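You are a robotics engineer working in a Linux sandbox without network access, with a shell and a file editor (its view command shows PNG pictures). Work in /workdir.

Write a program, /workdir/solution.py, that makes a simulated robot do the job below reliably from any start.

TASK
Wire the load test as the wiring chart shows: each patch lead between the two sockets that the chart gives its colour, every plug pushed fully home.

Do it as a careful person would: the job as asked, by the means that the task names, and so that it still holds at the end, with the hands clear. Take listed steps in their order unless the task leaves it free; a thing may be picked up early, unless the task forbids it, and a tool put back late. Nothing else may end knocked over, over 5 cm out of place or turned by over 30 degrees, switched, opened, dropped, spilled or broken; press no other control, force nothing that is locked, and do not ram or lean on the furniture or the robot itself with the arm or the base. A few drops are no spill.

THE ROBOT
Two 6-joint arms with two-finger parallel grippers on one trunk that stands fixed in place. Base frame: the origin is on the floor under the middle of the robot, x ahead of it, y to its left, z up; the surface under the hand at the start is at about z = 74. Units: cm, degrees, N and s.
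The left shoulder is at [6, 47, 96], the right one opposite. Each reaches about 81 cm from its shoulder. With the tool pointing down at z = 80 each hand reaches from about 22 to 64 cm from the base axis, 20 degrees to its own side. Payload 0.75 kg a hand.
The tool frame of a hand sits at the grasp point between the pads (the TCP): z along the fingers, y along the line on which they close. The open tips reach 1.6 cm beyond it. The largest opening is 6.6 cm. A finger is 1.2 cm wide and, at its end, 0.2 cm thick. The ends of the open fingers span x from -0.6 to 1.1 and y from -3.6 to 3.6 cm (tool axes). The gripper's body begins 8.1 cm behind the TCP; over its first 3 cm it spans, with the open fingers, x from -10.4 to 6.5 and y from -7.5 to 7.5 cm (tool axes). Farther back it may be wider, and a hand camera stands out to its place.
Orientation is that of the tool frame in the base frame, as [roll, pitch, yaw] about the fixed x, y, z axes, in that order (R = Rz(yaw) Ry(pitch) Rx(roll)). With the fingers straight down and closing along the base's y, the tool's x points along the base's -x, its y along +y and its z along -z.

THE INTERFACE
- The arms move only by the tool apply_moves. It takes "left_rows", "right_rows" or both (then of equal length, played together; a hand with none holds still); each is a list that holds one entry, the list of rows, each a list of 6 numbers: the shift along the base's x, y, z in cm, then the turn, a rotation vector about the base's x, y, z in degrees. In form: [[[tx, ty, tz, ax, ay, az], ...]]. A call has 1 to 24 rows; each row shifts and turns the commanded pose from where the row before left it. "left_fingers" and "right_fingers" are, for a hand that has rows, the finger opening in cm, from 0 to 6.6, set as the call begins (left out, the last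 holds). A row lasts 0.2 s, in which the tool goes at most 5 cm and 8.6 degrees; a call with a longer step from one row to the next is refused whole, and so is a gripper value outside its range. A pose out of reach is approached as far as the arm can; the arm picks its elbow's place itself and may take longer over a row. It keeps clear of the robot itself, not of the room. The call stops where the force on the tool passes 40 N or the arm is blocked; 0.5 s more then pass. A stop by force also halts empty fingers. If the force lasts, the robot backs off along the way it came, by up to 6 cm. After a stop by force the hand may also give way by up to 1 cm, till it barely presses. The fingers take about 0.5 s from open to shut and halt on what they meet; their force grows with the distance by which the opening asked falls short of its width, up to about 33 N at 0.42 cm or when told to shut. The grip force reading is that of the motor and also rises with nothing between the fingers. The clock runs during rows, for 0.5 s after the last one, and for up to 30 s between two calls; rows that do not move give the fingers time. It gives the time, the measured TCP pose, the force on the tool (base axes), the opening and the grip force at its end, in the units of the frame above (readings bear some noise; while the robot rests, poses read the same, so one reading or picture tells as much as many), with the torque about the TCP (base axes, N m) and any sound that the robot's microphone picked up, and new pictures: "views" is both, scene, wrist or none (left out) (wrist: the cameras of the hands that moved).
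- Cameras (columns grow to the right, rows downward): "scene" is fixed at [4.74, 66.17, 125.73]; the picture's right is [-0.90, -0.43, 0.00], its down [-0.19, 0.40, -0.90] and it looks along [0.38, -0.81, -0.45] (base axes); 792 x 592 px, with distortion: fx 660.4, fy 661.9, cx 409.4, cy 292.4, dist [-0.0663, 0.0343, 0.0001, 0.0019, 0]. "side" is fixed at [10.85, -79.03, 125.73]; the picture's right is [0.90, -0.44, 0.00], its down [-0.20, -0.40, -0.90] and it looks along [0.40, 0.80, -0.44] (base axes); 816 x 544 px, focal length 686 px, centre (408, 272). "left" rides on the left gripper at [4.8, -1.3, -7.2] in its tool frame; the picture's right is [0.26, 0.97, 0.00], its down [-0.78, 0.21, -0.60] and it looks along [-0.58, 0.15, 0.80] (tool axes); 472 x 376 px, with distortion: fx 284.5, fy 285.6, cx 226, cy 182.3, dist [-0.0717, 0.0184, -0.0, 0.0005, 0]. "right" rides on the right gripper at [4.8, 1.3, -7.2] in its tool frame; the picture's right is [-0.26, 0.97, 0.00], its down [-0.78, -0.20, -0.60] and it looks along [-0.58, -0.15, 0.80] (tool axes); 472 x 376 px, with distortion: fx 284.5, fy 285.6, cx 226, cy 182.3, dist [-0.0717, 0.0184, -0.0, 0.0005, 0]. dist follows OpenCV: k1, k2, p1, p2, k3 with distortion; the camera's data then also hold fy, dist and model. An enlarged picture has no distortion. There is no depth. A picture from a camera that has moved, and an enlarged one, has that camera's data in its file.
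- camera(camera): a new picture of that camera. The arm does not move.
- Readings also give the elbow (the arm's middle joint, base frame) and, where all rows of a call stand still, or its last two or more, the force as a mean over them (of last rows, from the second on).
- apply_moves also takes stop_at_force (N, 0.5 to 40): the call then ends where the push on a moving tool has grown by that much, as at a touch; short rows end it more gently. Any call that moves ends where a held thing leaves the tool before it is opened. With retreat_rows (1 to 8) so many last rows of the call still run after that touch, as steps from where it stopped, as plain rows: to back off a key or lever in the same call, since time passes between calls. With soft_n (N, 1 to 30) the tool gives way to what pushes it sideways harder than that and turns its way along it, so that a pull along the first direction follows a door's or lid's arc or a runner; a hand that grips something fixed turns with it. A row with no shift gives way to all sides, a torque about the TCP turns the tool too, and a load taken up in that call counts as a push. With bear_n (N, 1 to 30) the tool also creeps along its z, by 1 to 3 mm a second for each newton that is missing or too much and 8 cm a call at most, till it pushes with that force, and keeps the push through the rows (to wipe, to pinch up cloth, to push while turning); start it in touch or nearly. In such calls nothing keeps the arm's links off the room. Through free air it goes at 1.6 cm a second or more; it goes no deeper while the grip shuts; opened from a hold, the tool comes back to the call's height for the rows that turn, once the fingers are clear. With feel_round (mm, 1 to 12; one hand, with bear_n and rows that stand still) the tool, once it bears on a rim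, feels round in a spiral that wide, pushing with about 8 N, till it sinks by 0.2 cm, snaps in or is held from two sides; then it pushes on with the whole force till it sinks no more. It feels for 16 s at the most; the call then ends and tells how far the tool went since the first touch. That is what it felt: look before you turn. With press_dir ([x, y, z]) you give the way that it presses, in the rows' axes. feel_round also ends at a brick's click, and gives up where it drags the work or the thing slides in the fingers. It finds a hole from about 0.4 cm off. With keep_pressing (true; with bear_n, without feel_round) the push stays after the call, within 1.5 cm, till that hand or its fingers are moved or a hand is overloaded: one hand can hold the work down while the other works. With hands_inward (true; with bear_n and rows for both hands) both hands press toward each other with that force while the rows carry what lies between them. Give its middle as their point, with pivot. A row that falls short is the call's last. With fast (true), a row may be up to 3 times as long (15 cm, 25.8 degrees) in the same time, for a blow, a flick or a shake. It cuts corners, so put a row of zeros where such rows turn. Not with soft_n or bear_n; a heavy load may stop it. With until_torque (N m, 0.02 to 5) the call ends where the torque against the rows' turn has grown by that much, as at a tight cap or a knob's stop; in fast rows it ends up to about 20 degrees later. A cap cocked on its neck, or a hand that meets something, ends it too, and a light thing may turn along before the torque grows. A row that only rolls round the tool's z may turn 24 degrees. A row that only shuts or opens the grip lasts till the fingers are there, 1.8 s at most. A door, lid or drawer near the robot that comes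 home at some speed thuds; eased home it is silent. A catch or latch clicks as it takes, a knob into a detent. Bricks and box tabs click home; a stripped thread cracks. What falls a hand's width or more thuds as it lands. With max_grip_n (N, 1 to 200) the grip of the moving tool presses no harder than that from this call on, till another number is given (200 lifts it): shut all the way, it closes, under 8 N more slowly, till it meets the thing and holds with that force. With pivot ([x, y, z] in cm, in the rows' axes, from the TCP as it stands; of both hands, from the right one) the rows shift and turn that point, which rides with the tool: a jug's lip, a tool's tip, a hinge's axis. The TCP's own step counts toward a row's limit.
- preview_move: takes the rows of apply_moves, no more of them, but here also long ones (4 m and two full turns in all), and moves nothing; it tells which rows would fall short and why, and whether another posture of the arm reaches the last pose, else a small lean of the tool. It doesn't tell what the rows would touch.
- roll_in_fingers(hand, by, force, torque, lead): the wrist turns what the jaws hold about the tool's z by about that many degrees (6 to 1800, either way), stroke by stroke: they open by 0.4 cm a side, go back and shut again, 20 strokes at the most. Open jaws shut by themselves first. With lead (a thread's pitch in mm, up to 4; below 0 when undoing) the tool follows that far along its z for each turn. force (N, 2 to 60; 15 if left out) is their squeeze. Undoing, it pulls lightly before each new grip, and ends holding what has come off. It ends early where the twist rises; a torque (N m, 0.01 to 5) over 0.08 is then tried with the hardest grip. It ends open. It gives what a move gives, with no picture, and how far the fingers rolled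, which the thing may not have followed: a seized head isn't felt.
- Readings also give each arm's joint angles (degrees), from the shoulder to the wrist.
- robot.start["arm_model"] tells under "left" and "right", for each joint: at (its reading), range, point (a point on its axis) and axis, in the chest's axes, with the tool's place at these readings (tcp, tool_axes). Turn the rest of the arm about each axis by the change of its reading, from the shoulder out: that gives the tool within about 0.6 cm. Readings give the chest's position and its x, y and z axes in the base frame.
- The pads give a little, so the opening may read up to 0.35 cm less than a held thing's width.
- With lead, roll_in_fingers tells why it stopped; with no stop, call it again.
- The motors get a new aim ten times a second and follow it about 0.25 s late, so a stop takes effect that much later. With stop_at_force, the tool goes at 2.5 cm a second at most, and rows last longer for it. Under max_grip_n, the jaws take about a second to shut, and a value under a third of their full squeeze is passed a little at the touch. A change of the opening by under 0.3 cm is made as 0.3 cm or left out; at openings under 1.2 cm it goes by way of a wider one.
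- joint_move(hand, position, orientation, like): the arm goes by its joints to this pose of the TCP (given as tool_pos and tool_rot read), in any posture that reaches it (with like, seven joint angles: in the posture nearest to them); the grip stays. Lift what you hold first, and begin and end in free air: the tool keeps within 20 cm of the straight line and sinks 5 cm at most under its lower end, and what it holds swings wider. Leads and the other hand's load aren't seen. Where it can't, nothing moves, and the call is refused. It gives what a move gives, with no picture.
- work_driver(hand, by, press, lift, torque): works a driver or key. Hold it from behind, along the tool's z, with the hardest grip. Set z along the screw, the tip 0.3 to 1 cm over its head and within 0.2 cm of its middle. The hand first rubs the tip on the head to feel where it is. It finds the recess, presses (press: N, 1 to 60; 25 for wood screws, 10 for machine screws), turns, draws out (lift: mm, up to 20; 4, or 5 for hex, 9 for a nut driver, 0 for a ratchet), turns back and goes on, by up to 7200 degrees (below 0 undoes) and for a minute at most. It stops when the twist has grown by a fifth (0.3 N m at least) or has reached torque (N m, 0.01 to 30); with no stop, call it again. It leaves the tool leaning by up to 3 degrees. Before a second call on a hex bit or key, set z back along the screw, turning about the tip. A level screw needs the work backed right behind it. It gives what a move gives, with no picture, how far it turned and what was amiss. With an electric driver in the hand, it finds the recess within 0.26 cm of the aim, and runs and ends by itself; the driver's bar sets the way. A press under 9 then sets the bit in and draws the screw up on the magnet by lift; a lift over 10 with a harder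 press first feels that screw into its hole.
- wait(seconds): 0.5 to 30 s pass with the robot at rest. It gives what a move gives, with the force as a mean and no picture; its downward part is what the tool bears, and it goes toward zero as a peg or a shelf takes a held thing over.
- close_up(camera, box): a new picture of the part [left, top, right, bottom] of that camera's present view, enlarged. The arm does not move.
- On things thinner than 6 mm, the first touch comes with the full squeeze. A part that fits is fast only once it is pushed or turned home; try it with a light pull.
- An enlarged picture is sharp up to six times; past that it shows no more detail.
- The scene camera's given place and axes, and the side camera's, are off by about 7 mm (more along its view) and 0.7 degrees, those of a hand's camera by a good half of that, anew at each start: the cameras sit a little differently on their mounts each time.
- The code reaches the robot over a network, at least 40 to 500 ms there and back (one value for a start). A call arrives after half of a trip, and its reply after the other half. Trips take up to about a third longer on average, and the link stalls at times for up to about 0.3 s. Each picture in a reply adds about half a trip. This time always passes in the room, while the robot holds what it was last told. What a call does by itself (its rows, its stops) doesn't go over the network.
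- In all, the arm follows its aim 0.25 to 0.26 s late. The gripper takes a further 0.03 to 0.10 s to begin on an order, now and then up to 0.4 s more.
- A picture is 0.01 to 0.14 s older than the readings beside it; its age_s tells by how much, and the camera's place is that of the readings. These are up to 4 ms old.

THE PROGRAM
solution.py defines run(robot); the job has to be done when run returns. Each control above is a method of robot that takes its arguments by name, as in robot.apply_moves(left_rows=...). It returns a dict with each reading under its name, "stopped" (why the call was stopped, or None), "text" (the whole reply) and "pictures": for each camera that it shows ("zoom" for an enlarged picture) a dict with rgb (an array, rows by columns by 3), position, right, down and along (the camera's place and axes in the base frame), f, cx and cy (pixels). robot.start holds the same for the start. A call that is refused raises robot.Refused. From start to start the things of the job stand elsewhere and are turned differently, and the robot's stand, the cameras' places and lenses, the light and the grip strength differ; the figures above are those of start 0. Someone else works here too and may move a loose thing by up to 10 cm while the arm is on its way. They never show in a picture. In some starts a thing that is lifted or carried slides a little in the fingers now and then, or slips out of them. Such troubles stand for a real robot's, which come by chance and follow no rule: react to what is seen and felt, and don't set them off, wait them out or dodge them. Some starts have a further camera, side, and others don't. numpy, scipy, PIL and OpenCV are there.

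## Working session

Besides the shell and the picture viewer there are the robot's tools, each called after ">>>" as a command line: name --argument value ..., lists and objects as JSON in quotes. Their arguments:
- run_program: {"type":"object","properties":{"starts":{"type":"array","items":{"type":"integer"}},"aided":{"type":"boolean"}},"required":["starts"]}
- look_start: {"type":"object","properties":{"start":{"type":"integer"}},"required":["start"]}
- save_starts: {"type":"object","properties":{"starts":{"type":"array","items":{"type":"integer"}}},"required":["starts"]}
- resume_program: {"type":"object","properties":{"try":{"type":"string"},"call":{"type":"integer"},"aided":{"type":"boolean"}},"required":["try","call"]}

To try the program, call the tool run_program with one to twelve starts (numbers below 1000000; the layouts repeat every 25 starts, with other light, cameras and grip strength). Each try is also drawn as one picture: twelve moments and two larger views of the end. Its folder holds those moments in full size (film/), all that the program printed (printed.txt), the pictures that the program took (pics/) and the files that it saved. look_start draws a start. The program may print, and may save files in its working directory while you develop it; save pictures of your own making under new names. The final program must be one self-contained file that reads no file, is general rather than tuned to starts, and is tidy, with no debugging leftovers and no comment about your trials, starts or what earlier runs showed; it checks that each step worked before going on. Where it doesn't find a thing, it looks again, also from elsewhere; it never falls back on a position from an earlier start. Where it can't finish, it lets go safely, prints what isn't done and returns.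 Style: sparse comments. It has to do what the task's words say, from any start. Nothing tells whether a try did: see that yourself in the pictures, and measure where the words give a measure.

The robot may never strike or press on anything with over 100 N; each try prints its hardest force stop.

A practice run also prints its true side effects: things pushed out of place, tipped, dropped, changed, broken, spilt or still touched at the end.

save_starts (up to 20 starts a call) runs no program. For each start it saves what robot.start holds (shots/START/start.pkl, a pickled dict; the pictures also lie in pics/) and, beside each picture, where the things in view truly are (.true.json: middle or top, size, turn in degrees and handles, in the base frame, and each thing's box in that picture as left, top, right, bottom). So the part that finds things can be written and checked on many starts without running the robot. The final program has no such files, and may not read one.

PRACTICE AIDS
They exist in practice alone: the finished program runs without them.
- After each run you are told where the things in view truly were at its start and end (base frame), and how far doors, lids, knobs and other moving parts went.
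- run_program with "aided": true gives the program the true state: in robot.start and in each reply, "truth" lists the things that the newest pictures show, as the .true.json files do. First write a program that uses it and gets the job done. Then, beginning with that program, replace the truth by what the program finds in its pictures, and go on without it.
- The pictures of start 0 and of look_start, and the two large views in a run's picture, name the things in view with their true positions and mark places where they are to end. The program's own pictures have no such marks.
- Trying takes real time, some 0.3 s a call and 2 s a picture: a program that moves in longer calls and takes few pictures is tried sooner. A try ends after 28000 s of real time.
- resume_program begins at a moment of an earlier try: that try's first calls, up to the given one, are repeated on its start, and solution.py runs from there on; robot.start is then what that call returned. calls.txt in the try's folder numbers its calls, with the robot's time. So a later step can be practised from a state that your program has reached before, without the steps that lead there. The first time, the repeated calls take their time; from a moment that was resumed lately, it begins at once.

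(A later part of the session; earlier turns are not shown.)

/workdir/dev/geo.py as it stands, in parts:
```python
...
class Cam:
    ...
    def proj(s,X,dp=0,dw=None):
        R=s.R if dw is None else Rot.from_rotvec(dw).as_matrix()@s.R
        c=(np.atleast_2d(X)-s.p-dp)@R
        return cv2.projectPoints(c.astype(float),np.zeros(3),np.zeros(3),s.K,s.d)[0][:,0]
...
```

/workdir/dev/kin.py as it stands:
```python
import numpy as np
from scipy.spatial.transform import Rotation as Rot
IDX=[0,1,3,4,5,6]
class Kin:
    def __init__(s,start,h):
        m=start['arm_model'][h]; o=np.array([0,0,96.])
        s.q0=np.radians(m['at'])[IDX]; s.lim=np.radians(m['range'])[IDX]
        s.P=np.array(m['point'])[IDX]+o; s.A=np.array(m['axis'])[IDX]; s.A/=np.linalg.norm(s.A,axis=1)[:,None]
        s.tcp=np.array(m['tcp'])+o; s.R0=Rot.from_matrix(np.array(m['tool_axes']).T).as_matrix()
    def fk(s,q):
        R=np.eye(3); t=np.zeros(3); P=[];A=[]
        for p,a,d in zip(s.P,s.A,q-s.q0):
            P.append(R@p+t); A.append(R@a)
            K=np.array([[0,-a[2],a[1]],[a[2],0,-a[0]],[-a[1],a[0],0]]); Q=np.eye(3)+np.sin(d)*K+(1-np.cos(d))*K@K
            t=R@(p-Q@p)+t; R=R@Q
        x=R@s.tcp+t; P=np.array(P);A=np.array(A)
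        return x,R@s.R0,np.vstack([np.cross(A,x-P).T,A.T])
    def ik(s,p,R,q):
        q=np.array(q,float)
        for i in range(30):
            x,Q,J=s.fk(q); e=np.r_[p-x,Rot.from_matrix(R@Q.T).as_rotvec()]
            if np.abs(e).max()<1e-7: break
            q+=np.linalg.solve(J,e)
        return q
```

```bash
cd /workdir; cat > dev/fitk.py <<'E'
import sys; sys.path.insert(0,'dev')
from kin import *
import pickle
from scipy.optimize import least_squares
np.set_printoptions(precision=2,suppress=True,linewidth=190)
st=pickle.load(open('shots/0/start.pkl','rb')); h='left'; k=Kin(st,h)
C=pickle.load(open('runs/012_start0/c.pkl','rb'))
D=[]
for n,(d,w,r) in enumerate(C):
    q=np.radians(r[h+'_joint angles'])[IDX]; x,R,J=k.fk(q)
    F=np.array(r.get(h+'_mean force',r[h+'_ft_force'])); T=np.array(r[h+'_wrist_torque'])
    p=np.array(r[h+'_tool_pos'])
    q=q+np.linalg.pinv(J[:3])@(p-x)
    if n==0: p0,R0=x,R
    p0=p0+d; R0=Rot.from_rotvec(w,degrees=True).as_matrix()@R0
    dq=np.degrees(q-k.ik(p0,R0,q)); J=J.copy(); J[:3]/=100
    D.append((dq,J,F,T))
dq=np.array([d[0] for d in D]); F=np.array([d[2] for d in D]); T=np.array([d[3] for d in D])
for name,sl in (('contact',slice(0,25)),('free',slice(26,None))):
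    A=np.c_[dq[sl],np.ones(len(dq[sl]))]; c=np.linalg.lstsq(A,F[sl],rcond=None)[0]; print(name,c.T,(A@c-F[sl]).std(0))
    print(np.linalg.inv(D[sl][0][1].T)[:3])
    tau=np.array([d[1].T@np.r_[d[2],d[3]] for d in D[sl]])
    c=np.linalg.lstsq(A,tau,rcond=None)[0]; print(c.T,(A@c-tau).std(0))
E
python3 dev/fitk.py
```

```text
contact [[ -2.93   1.34  -7.79  -1.98  -3.17  -1.32 -23.89]
 [ -0.6   -0.38   6.86   0.59   1.72   0.94   1.1 ]
 [  0.01  -5.6   -2.06   1.24   4.77   2.59   1.89]] [1.12 0.95 0.73]
[[-1.4   1.98 -3.94  1.66  1.17 -3.17]
 [-1.61 -1.72  3.41 -0.64 -2.1  -0.45]
 [ 0.   -2.06 -0.14  1.42  1.92 -1.79]]
[[ 1.14 -0.2  -0.53  0.34  0.02 -0.17  6.82]
 [ 0.15  2.75  2.73 -0.01 -1.92 -1.02  2.21]
 [ 0.5   1.19  4.29  0.69 -0.13 -0.09  6.36]
 [ 0.21  0.18  0.41  0.43 -0.01  0.15  2.25]
 [ 0.06 -0.    1.83  0.34  0.59  0.25  2.12]
 [ 0.02 -0.03 -0.09  0.01  0.12  0.15 -0.05]] [0.19 0.41 0.51 0.05 0.23 0.03]
free [[ -2.53   3.24  -5.76  -1.56  -0.21  -0.22 -15.57]
 [  0.25  -3.28   5.42   0.92   1.7    0.13   2.55]
 [ -0.03  -3.93  -1.86   0.78  -0.64   0.27  -3.24]] [0.92 0.84 0.35]
[[-1.59  1.91 -3.44  1.21  0.69 -2.85]
 [-1.66 -1.83  3.28 -0.48 -1.93 -0.67]
 [ 0.   -1.93 -0.65  1.48  2.24 -1.96]]
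[[ 0.65  0.39 -0.45 -0.16 -0.61 -0.19  3.09]
 [ 0.25  1.36  1.77 -0.09  0.55 -0.15  3.34]
 [ 0.71 -0.49  3.28  0.48  0.74 -0.03  5.79]
 [ 0.24  0.05  0.36  0.43 -0.13  0.16  2.32]
 [ 0.22 -0.77  1.4   0.39  0.45  0.09  1.99]
 [-0.02 -0.   -0.03  0.3  -0.07  0.22  0.53]] [0.11 0.18 0.41 0.06 0.2  0.02]
```

```bash
cd /workdir; cat >> dev/fitk.py <<'E'
print('--- damped fit')
for name,sl in (('contact',slice(0,25)),('all',slice(0,None))):
  for mode in (0,1):
    def res(p):
        out=[]
        for dq,J,F,T in D[sl]:
            tau=p[:6]*(dq-p[6:12])
            if mode==0: W=np.linalg.solve(J@J.T+np.diag([p[12]**2]*3+[p[13]**2]*3),J@tau)
            else: W=np.linalg.solve(J@J.T+np.diag([p[12]**2]*3+[p[13]**2]*3),J@tau)*p[14]
            out.append(np.r_[(W[:3]-F)/.5,(W[3:]-T)/.05])
        return np.ravel(out)
    r=least_squares(res,np.r_[1.2,4.6,4,1,2,.5,-5.6,-.8,0,-2.4,-1,.2,.05,.3,1])
    print(name,r.x,r.fun.reshape(-1,6).std(0)); break
E
python3 dev/fitk.py | tail -3
```

```text
--- damped fit
contact [     1.31     -0.        4.97      2.4       3.61      2.14     -5.38 -25098.83     -0.79     -2.26     -0.6       1.06     -0.11      2.78      1.  ] [3.2  3.19 3.91 1.   1.33 1.45]
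all [ 0.75  1.07  3.86  8.56  4.74  1.84 -5.55  0.78 -1.3  -1.98  0.5   0.53 -0.    9.89  1.  ] [3.74 3.69 2.8  1.31 1.3  1.75]
```

```bash
cd /workdir; ls; ls dev runs shots | head -80; cat dev/lib.py; cat dev/kin.py; cat dev/geo.py; cat dev/truth.py
```

```text
dev
pics
runs
shots
solution.py
start0
v
dev:
__pycache__
ba.py
fitk.py
geo.py
kin.py
lib.py
mont.py
truth.py

runs:
002_start1
004_start0
005_start0
006_start0
007_start0
008_start0
009_start0
010_start0
011_start0
012_start0

shots:
0
1
10
11
12
13
14
15
16
17
18
19
2
20
21
22
23
24
3
4
5
6
7
8
9
import numpy as np, pickle, time, atexit
from scipy.spatial.transform import Rotation as Rot
np.set_printoptions(precision=2,suppress=True,linewidth=170)
DOWN=Rot.from_euler('xyz',[180,0,180],degrees=True)
def att(yaw=0,pitch=25,roll=0):
    return Rot.from_euler('z',yaw,degrees=True)*Rot.from_euler('x',roll,degrees=True)*Rot.from_euler('y',-pitch,degrees=True)*DOWN
class Bot:
    def __init__(s,robot):
        s.r=robot; s.last=robot.start; s.log=[('start',robot.start)]; s.n=0
    def pos(s,h): return np.array(s.last[h+'_tool_pos'])
    def rot(s,h): return Rot.from_euler('xyz',s.last[h+'_tool_rot'],degrees=True)
    def call(s,name,tag='',**k):
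        t=time.time(); r=getattr(s.r,name)(**k); s.n+=1
        if 'left_tool_pos' in r: s.last=r
        s.log.append((tag or name,r))
        h='left' if 'left_rows' in k else 'right' if 'right_rows' in k else None
        if h:
            ex={a:b for a,b in r.items() if not a.startswith(('left_','right_','chest','left j','right j')) and a not in('text','pictures','truth','time','stopped')}
            print(s.n,tag,h,s.pos(h),r[h+'_tool_rot'],'F',r.get(h+'_mean force',r[h+'_ft_force']),'w',r[h+'_width'],r[h+'_grasp_force'],r['stopped'],'t',r['time'],'real',round(time.time()-t,1),ex or '')
        else: print(s.n,tag,name,'real',round(time.time()-t,1))
        return r
    def rows(s,h,rows,fingers=None,tag='',**kw):
        a={h+'_rows':[[[float(x) for x in r] for r in rows]]}
        if fingers is not None: a[h+'_fingers']=fingers
        return s.call('apply_moves',tag,**a,**kw)
    def by(s,h,d,w=(0,0,0),step=3,rest=1,**kw):
        n=int(min(23,max(1,np.ceil(np.linalg.norm(d)/step),np.ceil(np.linalg.norm(w)/6))))
        return s.rows(h,[np.r_[d,w]/n]*n+[[0]*6]*rest,**kw)
    def go(s,h,p,R=None,**kw):
        w=np.zeros(3) if R is None else (R*s.rot(h).inv()).as_rotvec(degrees=True)
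        return s.by(h,np.array(p,float)-s.pos(h),w,**kw)
    def zoom(s,cam,box,tag='zoom'): return s.call('close_up',tag,camera=cam,box=[float(b) for b in box])
    def truth(s,name):
        return [t for t in s.last.get('truth',[]) if name in t['name']]
    def save(s): pickle.dump(s.log,open('log.pkl','wb'))
import numpy as np
from scipy.spatial.transform import Rotation as Rot
IDX=[0,1,3,4,5,6]
class Kin:
    def __init__(s,start,h):
        m=start['arm_model'][h]; o=np.array([0,0,96.])
        s.q0=np.radians(m['at'])[IDX]; s.lim=np.radians(m['range'])[IDX]
        s.P=np.array(m['point'])[IDX]+o; s.A=np.array(m['axis'])[IDX]; s.A/=np.linalg.norm(s.A,axis=1)[:,None]
        s.tcp=np.array(m['tcp'])+o; s.R0=Rot.from_matrix(np.array(m['tool_axes']).T).as_matrix()
    def fk(s,q):
        R=np.eye(3); t=np.zeros(3); P=[];A=[]
        for p,a,d in zip(s.P,s.A,q-s.q0):
            P.append(R@p+t); A.append(R@a)
            K=np.array([[0,-a[2],a[1]],[a[2],0,-a[0]],[-a[1],a[0],0]]); Q=np.eye(3)+np.sin(d)*K+(1-np.cos(d))*K@K
            t=R@(p-Q@p)+t; R=R@Q
        x=R@s.tcp+t; P=np.array(P);A=np.array(A)
        return x,R@s.R0,np.vstack([np.cross(A,x-P).T,A.T])
    def ik(s,p,R,q):
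        q=np.array(q,float)
        for i in range(30):
            x,Q,J=s.fk(q); e=np.r_[p-x,Rot.from_matrix(R@Q.T).as_rotvec()]
            if np.abs(e).max()<1e-7: break
            q+=np.linalg.solve(J,e)
        return q
import numpy as np, cv2, pickle
from scipy.spatial.transform import Rotation as Rot
class Cam:
    def __init__(s,p):
        s.p=np.array(p['position'],float); R=np.array([p['right'],p['down'],p['along']],float).T
        u,_,v=np.linalg.svd(R); s.R=u@v
        s.K=np.array([[p['f'],0,p['cx']],[0,p.get('fy',p['f']),p['cy']],[0,0,1.]]); s.d=np.array(p.get('dist',[0]*5),float); s.rgb=p.get('rgb')
    def proj(s,X,dp=0,dw=None):
        R=s.R if dw is None else Rot.from_rotvec(dw).as_matrix()@s.R
        c=(np.atleast_2d(X)-s.p-dp)@R
        return cv2.projectPoints(c.astype(float),np.zeros(3),np.zeros(3),s.K,s.d)[0][:,0]
    def ray(s,uv):
        n=cv2.undistortPoints(np.array(uv,float).reshape(-1,1,2),s.K,s.d)[:,0]
        return np.c_[n,np.ones(len(n))]@s.R.T
    def hit(s,uv,ax,val):
        r=s.ray(uv); return s.p+r*((val-s.p[ax])/r[:,ax])[:,None]
import json,glob,numpy as np
def things(s):
    seen={}
    for f in glob.glob(f'/workdir/shots/{s}/pics/*.true.json'):
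        for t in json.load(open(f))['things']:
            seen[(t['name'],tuple(t['centre']))]=t
    return list(seen.values())
```

```bash
cd /workdir; cat solution.py; ls runs/012_start0; cat runs/012_start0/calls.txt | tail -30; cat runs/012_start0/printed.txt | tail -40
```

```text
import sys; sys.path.insert(0,'/workdir/dev')
from lib import *
from kin import *
def run(robot):
    b=Bot(robot); h='left'; C=[]
    def mv(d,w=(0,0,0),**k):
        r=b.by(h,d,w,rest=4,**k); C.append((d,w,r))
    try:
        mv([0,0,0])
        for i in range(3): mv([-.75,-.62,-.26],[.12,.56,-.64])
        for d in ([0,.6,0],[0,.6,0],[0,-.6,0],[0,-.6,0],[0,-.6,0],[0,-.6,0],[0,.6,0],[0,.6,0]): mv(d)
        for d in (1,1,-1,-1,-1,-1,1,1): mv([0,0,.25*d])
        for d in (1,1,-1,-1): mv([.4*d,0,0])
        mv([-.75,-.62,-.26],[.12,.56,-.64])
        mv([0,0,0],fingers=2.5)
        mv([-5,0,5])
        for d in [1]*8+[-1]*8+[1]*4: mv([.2*d,0,0])
        for d in [1]*5+[-1]*8+[1]*4: mv([0,.2*d,0])
        for d in [1]*5+[-1]*8+[1]*4: mv([0,0,.2*d])
    finally: b.save(); pickle.dump(C,open('c.pkl','wb'))
c.pkl
calls.txt
film
film.png
log.pkl
pics
printed.txt
solution.py
88 133.2 s apply_moves
89 134.8 s apply_moves
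90 136.4 s apply_moves
91 138.0 s apply_moves
92 139.7 s apply_moves
93 141.3 s apply_moves
94 142.9 s apply_moves
95 144.5 s apply_moves
96 146.1 s apply_moves
97 147.7 s apply_moves
98 149.3 s apply_moves
99 150.9 s apply_moves
100 152.6 s apply_moves
101 154.2 s apply_moves
102 155.8 s apply_moves
103 157.5 s apply_moves
104 159.2 s apply_moves
105 160.8 s apply_moves
106 162.4 s apply_moves
107 164.1 s apply_moves
108 165.7 s apply_moves
109 167.3 s apply_moves
110 169.0 s apply_moves
111 170.6 s apply_moves
112 172.2 s apply_moves
113 173.8 s apply_moves
114 175.4 s apply_moves
115 177.1 s apply_moves
116 178.7 s apply_moves
117 180.4 s apply_moves
42  left [46.09 18.1  83.76] [179.0, 24.9, -175.4] F [6.01, -4.44, -2.54] w 2.54 0.2 None t 117.0 real 1.2 
43  left [45.9  18.   83.81] [179.1, 25.0, -175.5] F [5.04, -4.33, -2.43] w 2.54 0.1 None t 118.6 real 1.0 
44  left [45.89 17.99 83.82] [179.1, 25.0, -175.5] F [4.22, -3.71, -2.09] w 2.54 0.0 None t 120.2 real 1.2 
45  left [45.89 17.98 83.85] [179.1, 25.0, -175.5] F [0.01, -0.21, -2.22] w 2.54 0.2 None t 121.8 real 2.0 
46  left [45.99 17.91 83.97] [179.3, 25.1, -175.5] F [-2.57, 1.88, -1.12] w 2.54 0.0 None t 123.5 real 1.7 
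47  left [46.18 17.79 84.14] [179.5, 25.3, -175.6] F [-3.56, 2.57, -0.31] w 2.54 0.0 None t 125.1 real 1.3 
48  left [46.26 17.87 84.15] [179.5, 25.3, -175.5] F [-1.38, 0.26, -0.48] w 2.54 0.1 None t 126.7 real 1.1 
49  left [46.33 17.94 84.11] [179.7, 25.3, -175.4] F [2.5, -2.97, -0.97] w 2.54 0.0 None t 128.3 real 2.0 
50  left [46.35 18.28 83.92] [179.4, 25.1, -175.5] F [3.86, -4.66, -2.11] w 2.54 0.1 None t 130.0 real 1.0 
51  left [46.3  18.43 83.8 ] [179.4, 25.0, -175.6] F [4.36, -4.89, -2.91] w 2.54 0.1 None t 131.6 real 1.0 
52  left [46.27 18.57 83.75] [179.3, 24.9, -175.5] F [4.93, -5.24, -2.71] w 2.54 0.1 None t 133.2 real 1.2 
53  left [46.27 18.58 83.76] [179.3, 25.0, -175.5] F [2.3, -2.24, -1.83] w 2.54 0.0 None t 134.8 real 1.0 
54  left [46.28 18.59 83.79] [179.3, 25.0, -175.5] F [-0.24, -0.23, -2.33] w 2.54 0.0 None t 136.4 real 1.9 
55  left [46.33 18.62 83.88] [179.2, 25.0, -175.5] F [-1.88, 1.72, -1.68] w 2.54 0.0 None t 138.0 real 1.7 
56  left [46.35 18.6  83.94] [179.2, 25.0, -175.4] F [-2.11, 2.49, -1.42] w 2.54 0.0 None t 139.7 real 1.2 
57  left [46.5  18.42 84.2 ] [179.3, 25.2, -175.2] F [-2.52, 3.24, -0.92] w 2.54 0.0 None t 141.3 real 1.4 
58  left [46.57 18.27 84.33] [179.5, 25.4, -175.2] F [-3.42, 4.05, 0.46] w 2.54 0.0 None t 142.9 real 1.1 
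59  left [46.66 17.92 84.5 ] [179.6, 25.5, -175.3] F [-4.18, 4.7, 1.01] w 2.54 0.1 None t 144.5 real 1.8 
60  left [46.59 17.65 84.48] [179.6, 25.5, -175.4] F [-4.46, 4.95, 1.04] w 2.54 0.0 None t 146.1 real 1.1 
61  left [46.59 17.63 84.48] [179.6, 25.5, -175.4] F [-0.84, 1.51, 0.6] w 2.54 0.0 None t 147.7 real 1.1 
62  left [46.61 17.56 84.46] [179.7, 25.6, -175.5] F [2.33, -2.22, 0.41] w 2.54 0.0 None t 149.3 real 1.0 
63  left [46.46 17.66 84.29] [179.7, 25.4, -175.6] F [2.44, -3.3, -0.18] w 2.54 0.0 None t 150.9 real 1.0 
64  left [46.37 17.74 84.16] [179.6, 25.3, -175.7] F [2.96, -4.09, -0.71] w 2.54 0.0 None t 152.6 real 1.8 
65  left [46.42 17.82 84.15] [179.6, 25.3, -175.6] F [2.97, -3.8, -1.97] w 2.54 0.1 None t 154.2 real 1.1 
66  left [46.29 17.95 84.12] [179.2, 25.0, -175.7] F [3.01, -3.71, -3.24] w 2.54 0.1 None t 155.8 real 1.0 
67  left [46.28 17.99 84.23] [179.1, 25.0, -175.7] F [3.22, -3.8, -3.59] w 2.54 0.0 None t 157.5 real 1.4 
68  left [46.25 18.03 84.46] [179.1, 25.0, -175.7] F [3.36, -4.01, -3.51] w 2.54 0.0 None t 159.2 real 1.0 
69  left [46.22 18.1  84.56] [179.0, 24.8, -175.7] F [2.0, -2.44, -3.76] w 2.54 0.1 None t 160.8 real 1.8 
70  left [46.23 18.09 84.59] [179.0, 24.9, -175.7] F [1.71, -2.03, -2.27] w 2.54 0.0 None t 162.4 real 1.1 
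71  left [46.3  17.98 84.63] [179.3, 25.1, -175.8] F [1.12, -1.59, -0.64] w 2.54 0.1 None t 164.1 real 1.4 
72  left [46.38 17.93 84.68] [179.5, 25.3, -175.7] F [1.83, -1.58, 0.38] w 2.54 0.1 None t 165.7 real 1.0 
73  left [46.42 17.89 84.69] [179.7, 25.5, -175.7] F [0.84, -0.64, 0.87] w 2.54 0.0 None t 167.3 real 1.1 
74  left [46.46 17.84 84.7 ] [179.9, 25.6, -175.6] F [-0.68, 0.43, 1.83] w 2.54 0.2 None t 169.0 real 1.1 
75  left [46.55 17.79 84.7 ] [-179.8, 25.8, -175.4] F [0.45, -0.64, 2.46] w 2.54 0.1 None t 170.6 real 2.0 
76  left [46.57 17.75 84.42] [-179.8, 25.8, -175.4] F [0.41, -0.42, 2.55] w 2.54 0.1 None t 172.2 real 1.1 
77  left [46.52 17.85 84.27] [-179.8, 25.9, -175.3] F [0.83, -0.49, 2.31] w 2.54 0.1 None t 173.8 real 1.1 
78  left [46.47 17.89 84.24] [-179.9, 25.7, -175.2] F [-2.06, 1.46, 1.16] w 2.54 0.0 None t 175.4 real 1.4 
79  left [46.35 17.97 84.18] [179.8, 25.4, -175.4] F [-2.71, 1.47, 0.39] w 2.54 0.2 None t 177.1 real 1.3 
80  left [46.34 18.01 84.18] [179.7, 25.4, -175.4] F [-3.18, 2.46, -0.02] w 2.54 0.2 None t 178.7 real 1.5 
81  left [46.29 18.08 84.18] [179.3, 25.1, -175.5] F [-2.08, 1.91, -1.15] w 2.54 0.0 None t 180.4 real 2.0 
```

View /workdir/start0/pics/000_scene.png

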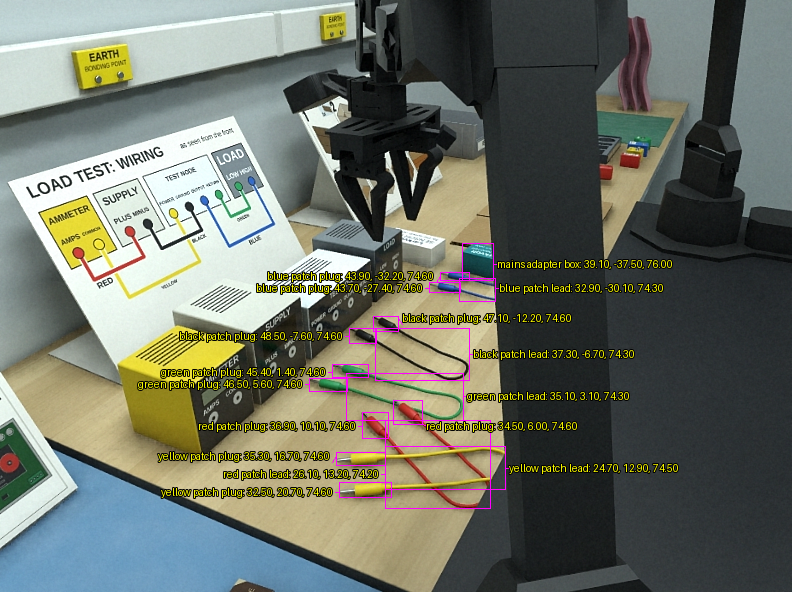

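```bash
cd /workdir; cat dev/mont.py; ls shots/3 shots/3/pics; ls runs/006_start0/pics | head -50; python3 dev/mont.py v/a.png 4 472x376 shots/{0,1,2,3}/pics/*left.png shots/{0,1,2,3}/pics/*right.png; nproc; free -g
```

```text
import cv2, numpy as np, sys
def montage(ims, cols, size=None, labels=None):
    if size is None: size=(max(i.shape[1] for i in ims), max(i.shape[0] for i in ims))
    out=[]
    for k,i in enumerate(ims):
        if i.ndim==2: i=cv2.cvtColor(i,cv2.COLOR_GRAY2BGR)
        s=min(size[0]/i.shape[1], size[1]/i.shape[0])
        j=cv2.resize(i,None,fx=s,fy=s,interpolation=cv2.INTER_AREA if s<1 else cv2.INTER_CUBIC) if abs(s-1)>1e-6 else i
        c=np.zeros((size[1],size[0],3),np.uint8); c[:min(j.shape[0],size[1]),:min(j.shape[1],size[0])]=j[:size[1],:size[0]]
        if labels: 
            cv2.putText(c,str(labels[k]),(4,16),0,0.55,(0,0,0),3); cv2.putText(c,str(labels[k]),(4,16),0,0.55,(255,255,255),1)
        out.append(c)
    while len(out)%cols: out.append(np.zeros_like(out[0]))
    return np.vstack([np.hstack(out[r:r+cols]) for r in range(0,len(out),cols)])
if __name__=='__main__':
    o,cols=sys.argv[1],int(sys.argv[2]); fs=sys.argv[3:]
    size=None
    if 'x' in fs[0] and fs[0].replace('x','').isdigit(): size=tuple(map(int,fs[0].split('x'))); fs=fs[1:]
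    cv2.imwrite(o,montage([cv2.imread(f) for f in fs],cols,size,[f.split('/')[-3][-8:]+'/'+f.split('/')[-1][:-4] if f.count('/')>1 else f for f in fs]))
shots/3:
pics
start.pkl

shots/3/pics:
000_left.json
000_left.png
000_left.true.json
000_right.json
000_right.png
000_right.true.json
000_scene.json
000_scene.png
000_scene.true.json
000_side.json
000_side.png
000_side.true.json
000_left.json
000_left.png
000_right.json
000_right.png
000_scene.json
000_scene.png
000_side.json
000_side.png
005_left.json
005_left.png
010_left.json
010_left.png
011_zoom.json
011_zoom.png
013_left.json
013_left.png
014_zoom.json
014_zoom.png
015_zoom.json
015_zoom.png
016_left.json
016_left.png
017_left.json
017_left.png
018_zoom.json
018_zoom.png
019_zoom.json
019_zoom.png
021_left.json
021_left.png
022_zoom.json
022_zoom.png
023_zoom.json
023_zoom.png
2
               total        used        free      shared  buff/cache   available
Mem:               3           0           3           0           0           3
Swap:              0           0           0
```

View /workdir/v/a.png

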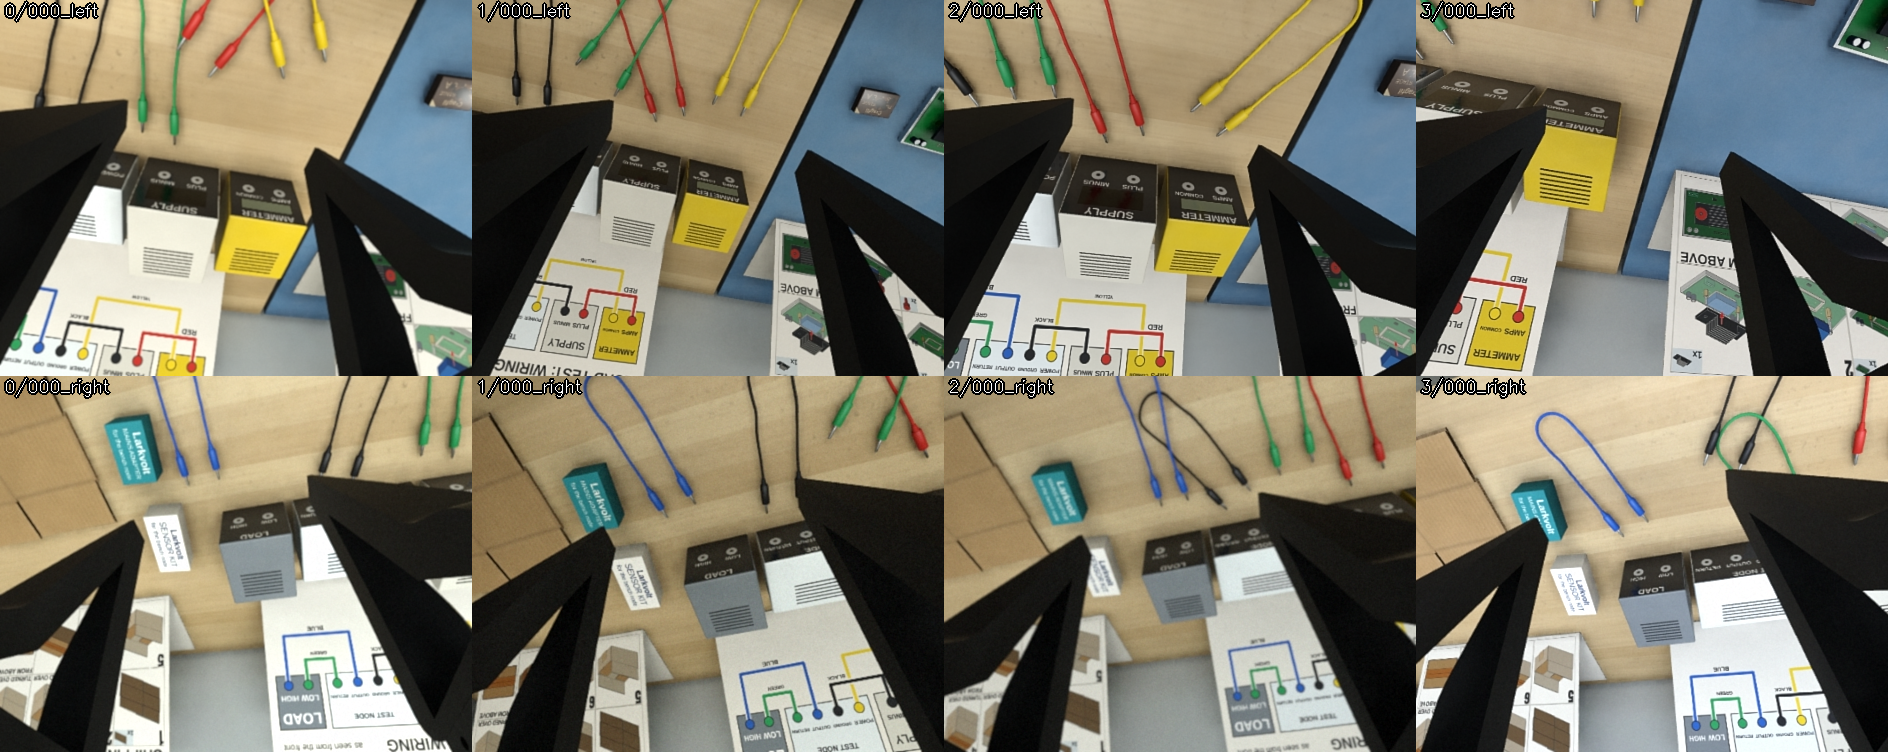

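```bash
cd /workdir; python3 dev/mont.py v/b.png 4 472x376 runs/006_start0/pics/0{05,10,11,13,14,15,16,17,18,19,21,22}*.png; cat runs/006_start0/solution.py; cat runs/006_start0/printed.txt | cut -c1-220
```

```text
import sys; sys.path.insert(0,'/workdir/dev')
from lib import *
from geo import Cam
def run(robot):
    b=Bot(robot); h='left'
    side=Cam(robot.start['pictures']['side'])
    def sz(P,w=68):
        u,v=side.proj(np.array(P,float))[0]; b.zoom('side',[u-w,v-w*2/3,u+w,v+w*2/3])
    def tr():
        print('    ',[(t['centre'],t['yaw'],t['tilt']) for t in b.truth('yellow patch plug')])
    try:
        b.go('right',[25,-55,110])
        P=np.array([35.3,16.7,74.6]); yaw=30; ax=np.array([np.cos(np.radians(yaw)),np.sin(np.radians(yaw)),0])
        G=P-.8*ax; R=att(yaw,25)
        b.go(h,G+[0,0,7],R,fingers=3.0)
        b.go(h,G+[0,0,3.0],R)
        b.go(h,G+[0,0,2.5],R,views='wrist'); tr()
        b.by(h,[0,0,-2],step=.15,rest=0,stop_at_force=4)
        b.by(h,[0,0,0],rest=3)
        b.by(h,[0,0,.15],rest=3)
        b.by(h,[0,0,0],fingers=0,rest=5,views='wrist'); tr()
        b.zoom(h,[170,100,300,204])
        b.by(h,[0,0,4],views='wrist'); tr(); sz(G+[0,0,4])
        b.zoom(h,[170,100,300,204])
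        S=np.array([52.3,17.4,77.7]); R=att(0,25)
        b.go(h,S-[7,0,-1.3],R,views='wrist'); tr()
        b.go(h,S-[5,0,-1.3],R,views='wrist'); tr(); sz(S-[3,0,0])
        b.zoom(h,[160,130,270,218])
        b.go(h,S-[4,0,-1.3],R,views='wrist'); tr()
        b.zoom(h,[160,130,270,218]); sz(S-[3,0,0])
    finally: b.save()
1  right [ 25.01 -54.96 110.24] [179.6, -0.9, -179.9] F [2.1, 0.3, 0.6] w 6.6 0.1 None t 3.2 real 2.9 
2  left [34.84 16.76 82.31] [-179.6, 25.5, -150.1] F [-0.1, 0.1, 2.4] w 3.0 0.1 None t 5.6 real 2.2 
3  left [34.27 16.43 77.39] [179.8, 25.2, -150.0] F [-1.7, 2.1, 2.5] w 3.0 0.1 None t 6.9 real 2.3 
4  left [34.31 16.26 77.03] [179.7, 25.0, -150.2] F [-3.2, 4.8, 1.5] w 3.0 0.1 None t 7.9 real 2.0 
     [([32.5, 20.7, 74.6], -57.0, 89), ([35.3, 16.7, 74.6], -60.0, 88)]
5  left [34.27 16.23 75.96] [179.5, 24.9, -150.6] F [-1.4, 2.4, 2.0] w 2.98 0.0 stopped in row 10 (left hand): the force on the tool changed by as much as was asked; the commanded pose now lies on the row's line, as far 
6  left [34.28 16.23 75.97] [179.5, 25.0, -150.6] F [-1.32, 1.79, 1.34] w 2.99 0.0 None t 12.1 real 2.3 
7  left [34.25 16.28 75.98] [179.4, 25.0, -150.5] F [-1.74, 2.83, -0.32] w 3.0 0.1 None t 13.5 real 1.2 
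8  left [34.25 16.22 75.97] [179.5, 24.8, -150.4] F [-0.83, 0.89, -0.21] w 1.06 32.9 None t 15.5 real 3.5 
     [([32.5, 20.8, 74.6], -57.0, 89), ([35.2, 16.8, 74.6], -64.0, 88)]
9 zoom close_up real 1.0
10  left [34.18 16.42 79.18] [178.5, 24.9, -150.6] F [-0.1, 0.9, -4.2] w 1.04 33.2 None t 17.0 real 4.0 
     [([32.4, 20.9, 74.6], -57.0, 88), ([35.1, 17.0, 77.8], -64.0, 89)]
11 zoom close_up real 1.9
12 zoom close_up real 0.8
13  left [45.01 16.92 79.74] [-178.5, 24.3, -179.7] F [-4.5, 3.0, 2.0] w 1.04 33.4 None t 19.4 real 5.8 
     [([33.4, 27.2, 74.6], -22.0, 90), ([46.1, 16.7, 78.5], -94.0, 89)]
14  left [47.46 17.29 78.9 ] [-179.9, 24.7, -179.8] F [-5.5, 3.6, 1.8] w 1.04 33.4 None t 20.4 real 3.2 
     [([33.5, 27.6, 74.6], -14.0, 90), ([48.6, 17.1, 77.7], -93.0, 89)]
15 zoom close_up real 1.5
16 zoom close_up real 0.9
17  left [48.12 17.38 79.01] [179.8, 24.9, 179.4] F [-6.6, 2.9, 1.2] w 1.04 32.7 None t 21.9 real 3.3 
     [([33.5, 27.7, 74.6], -13.0, 90), ([49.3, 17.2, 77.8], -94.0, 89)]
18 zoom close_up real 0.8
19 zoom close_up real 1.1
```

View /workdir/v/b.png

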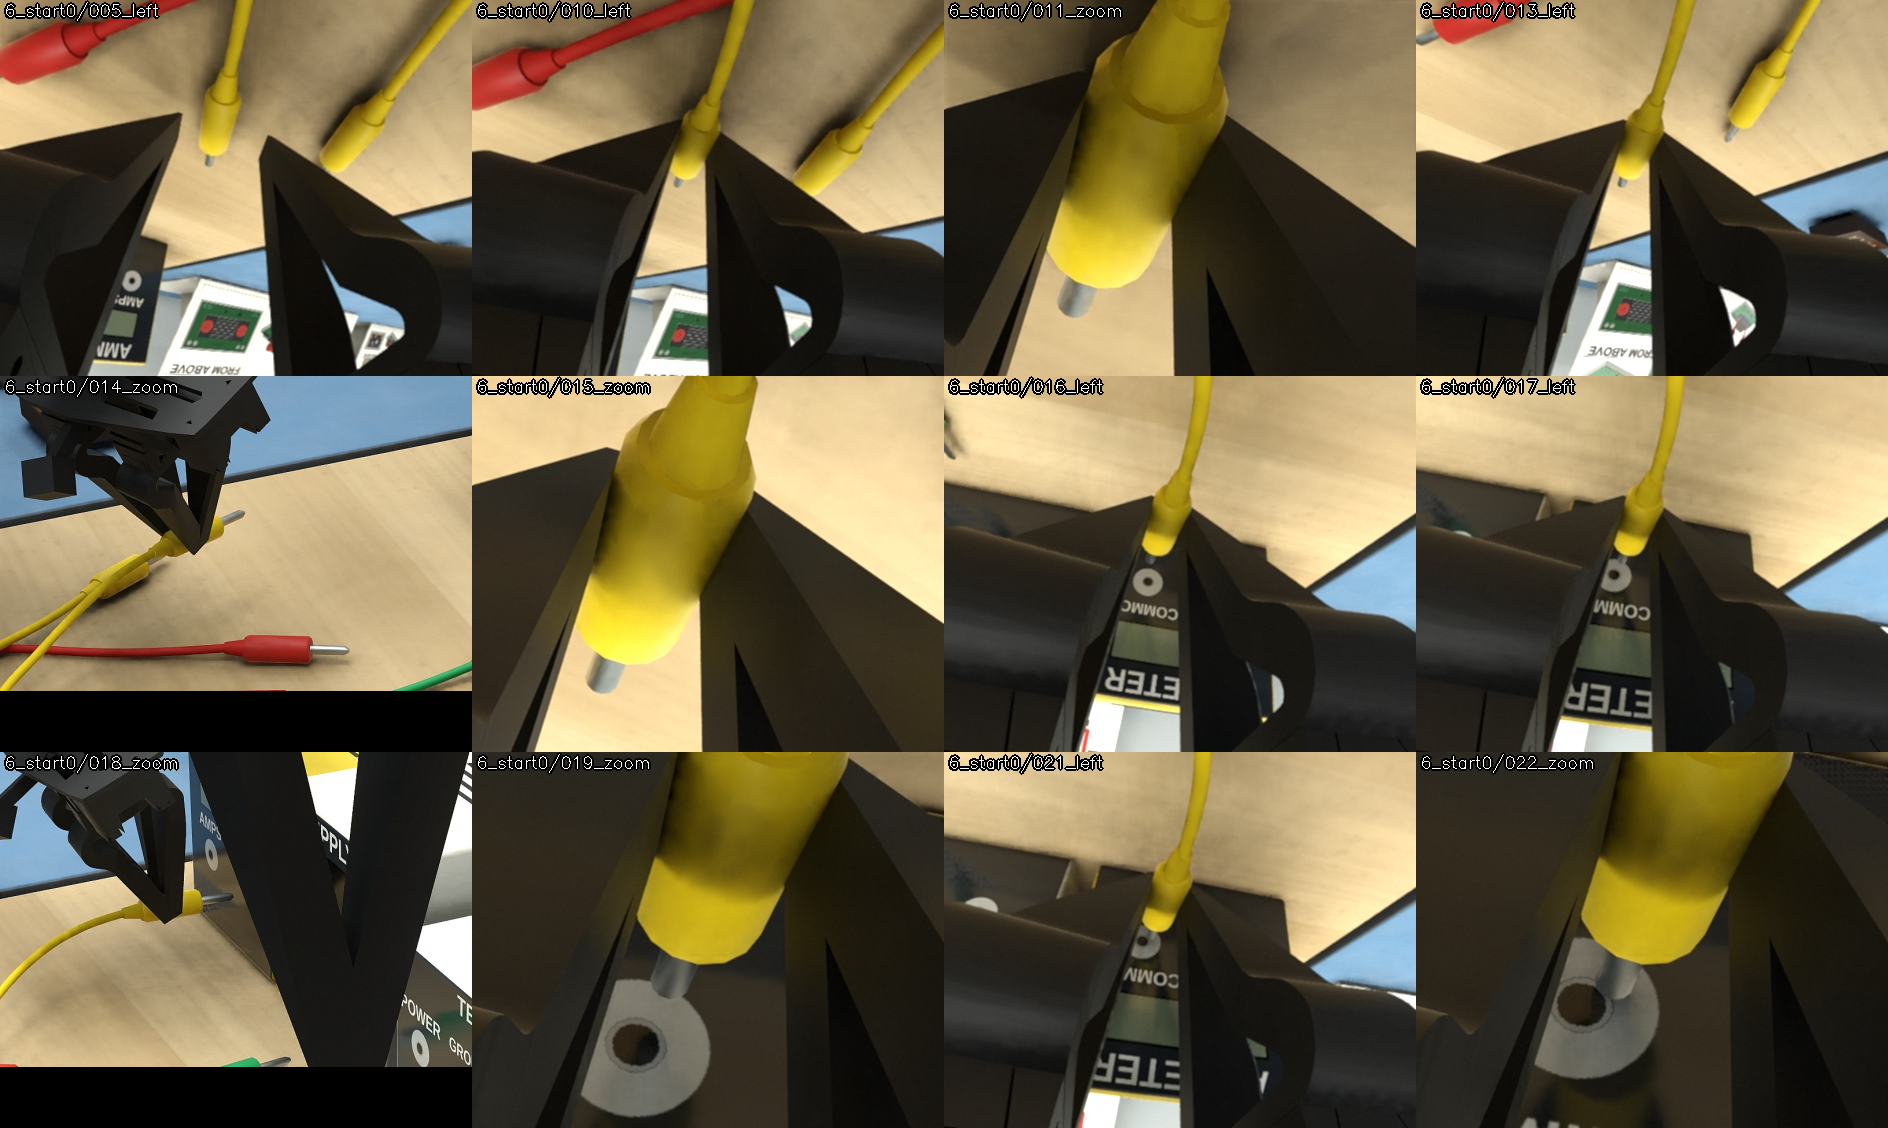

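```bash
cd /workdir; python3 -c "
import json;d=json.load(open('shots/0/pics/000_left.true.json'));print(json.dumps(d)[:1500])"; cat > /tmp/e.py <<'E'
import sys; sys.path.insert(0,'/workdir/dev')
from geo import *; import json
from scipy.optimize import least_squares
np.set_printoptions(precision=2,suppress=True,linewidth=170)
for s in range(25):
    st=pickle.load(open(f'/workdir/shots/{s}/start.pkl','rb'))
    for h in('left','right'):
        c=Cam(st['pictures'][h]); T=json.load(open(f'/workdir/shots/{s}/pics/000_{h}.true.json'))['things']
        X=[];U=[]
        for t in T:
            b=t['box']
            if 'lead' in t['name'] or b[0]<3 or b[1]<3 or b[2]>468 or b[3]>372: continue
            X.append(t['centre']);U.append([(b[0]+b[2])/2,(b[1]+b[3])/2])
        if len(X)<4: continue
        X=np.array(X);U=np.array(U)
        R=Rot.from_euler('xyz',st[h+'_tool_rot'],degrees=True); p=np.array(st[h+'_tool_pos'])
        def f(v):
            w=R.apply(np.radians(v[:3])); dp=Rot.from_rotvec(w).apply(c.p-p)+p-c.p+v[3:]
            return np.r_[(c.proj(X,dp,w)-U).ravel()/1.5,v[3:]/.5,v[:3]/5]
        r=least_squares(f,np.zeros(6),loss='soft_l1')
        print(s,h,len(X),r.x,round(np.abs(r.fun[:-6]).mean()*1.5,1),p,st[h+'_tool_rot'])
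E
python3 /tmp/e.py
```

```text
{"time_s": 0.0, "things": [{"name": "yellow patch lead", "centre": [24.7, 12.9, 74.5], "corners": [[18.6, 11.0, 74.4], [20.6, 8.2, 74.3], [32.6, 15.1, 74.7], [29.9, 19.1, 74.7]], "top_z": 74.7, "box": [256, -22, 318, 33]}, {"name": "yellow patch plug", "centre": [32.5, 20.7, 74.6], "size": [1.2, 1.2, 4.6], "yaw": -57.0, "tilt": 89, "foot_top_z": [73.9, 75.3], "box": [313, 11, 328, 62]}, {"name": "yellow patch plug", "centre": [35.3, 16.7, 74.6], "size": [1.2, 1.2, 4.6], "yaw": -60.0, "tilt": 88, "foot_top_z": [73.9, 75.3], "box": [271, 31, 286, 80]}, {"name": "red patch lead", "centre": [26.1, 13.2, 74.2], "corners": [[20.3, 14.3, 74.2], [31.7, 7.3, 74.6], [34.2, 11.6, 74.6], [21.8, 17.7, 74.2]], "top_z": 74.6, "box": [203, -22, 295, 41]}, {"name": "red patch plug", "centre": [36.9, 10.1, 74.6], "size": [1.2, 1.2, 4.6], "yaw": -119.0, "tilt": 90, "foot_top_z": [74.0, 75.2], "box": [207, 37, 241, 78]}, {"name": "red patch plug", "centre": [34.5, 6.0, 74.6], "size": [1.2, 1.2, 4.6], "yaw": -116.0, "tilt": 90, "foot_top_z": [74.0, 75.2], "box": [176, 4, 207, 50]}, {"name": "green patch lead", "centre": [35.1, 3.1, 74.3], "corners": [[28.7, 4.6, 74.2], [28.8, 1.1, 74.2], [42.3, 1.3, 74.6], [43.4, 5.3, 74.6]], "top_z": 74.6, "box": [135, -21, 190, 107]}, {"name": "green patch plug", "centre": [46.5, 5.6, 74.6], "size": [1.2, 1.2, 4.6], "yaw": -84.0, "tilt": 90, "foot_top_z": [74.0, 75.2], "box": [169, 106, 179, 146]}, {"name": "green patch plug", "centre": [45.4, 1.4, 74.6], "sizeTraceback (most recent call last):
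  File "/tmp/e.py", line 11, in <module>
    b=t['box']
      ~^^^^^^^
KeyError: 'box'
```

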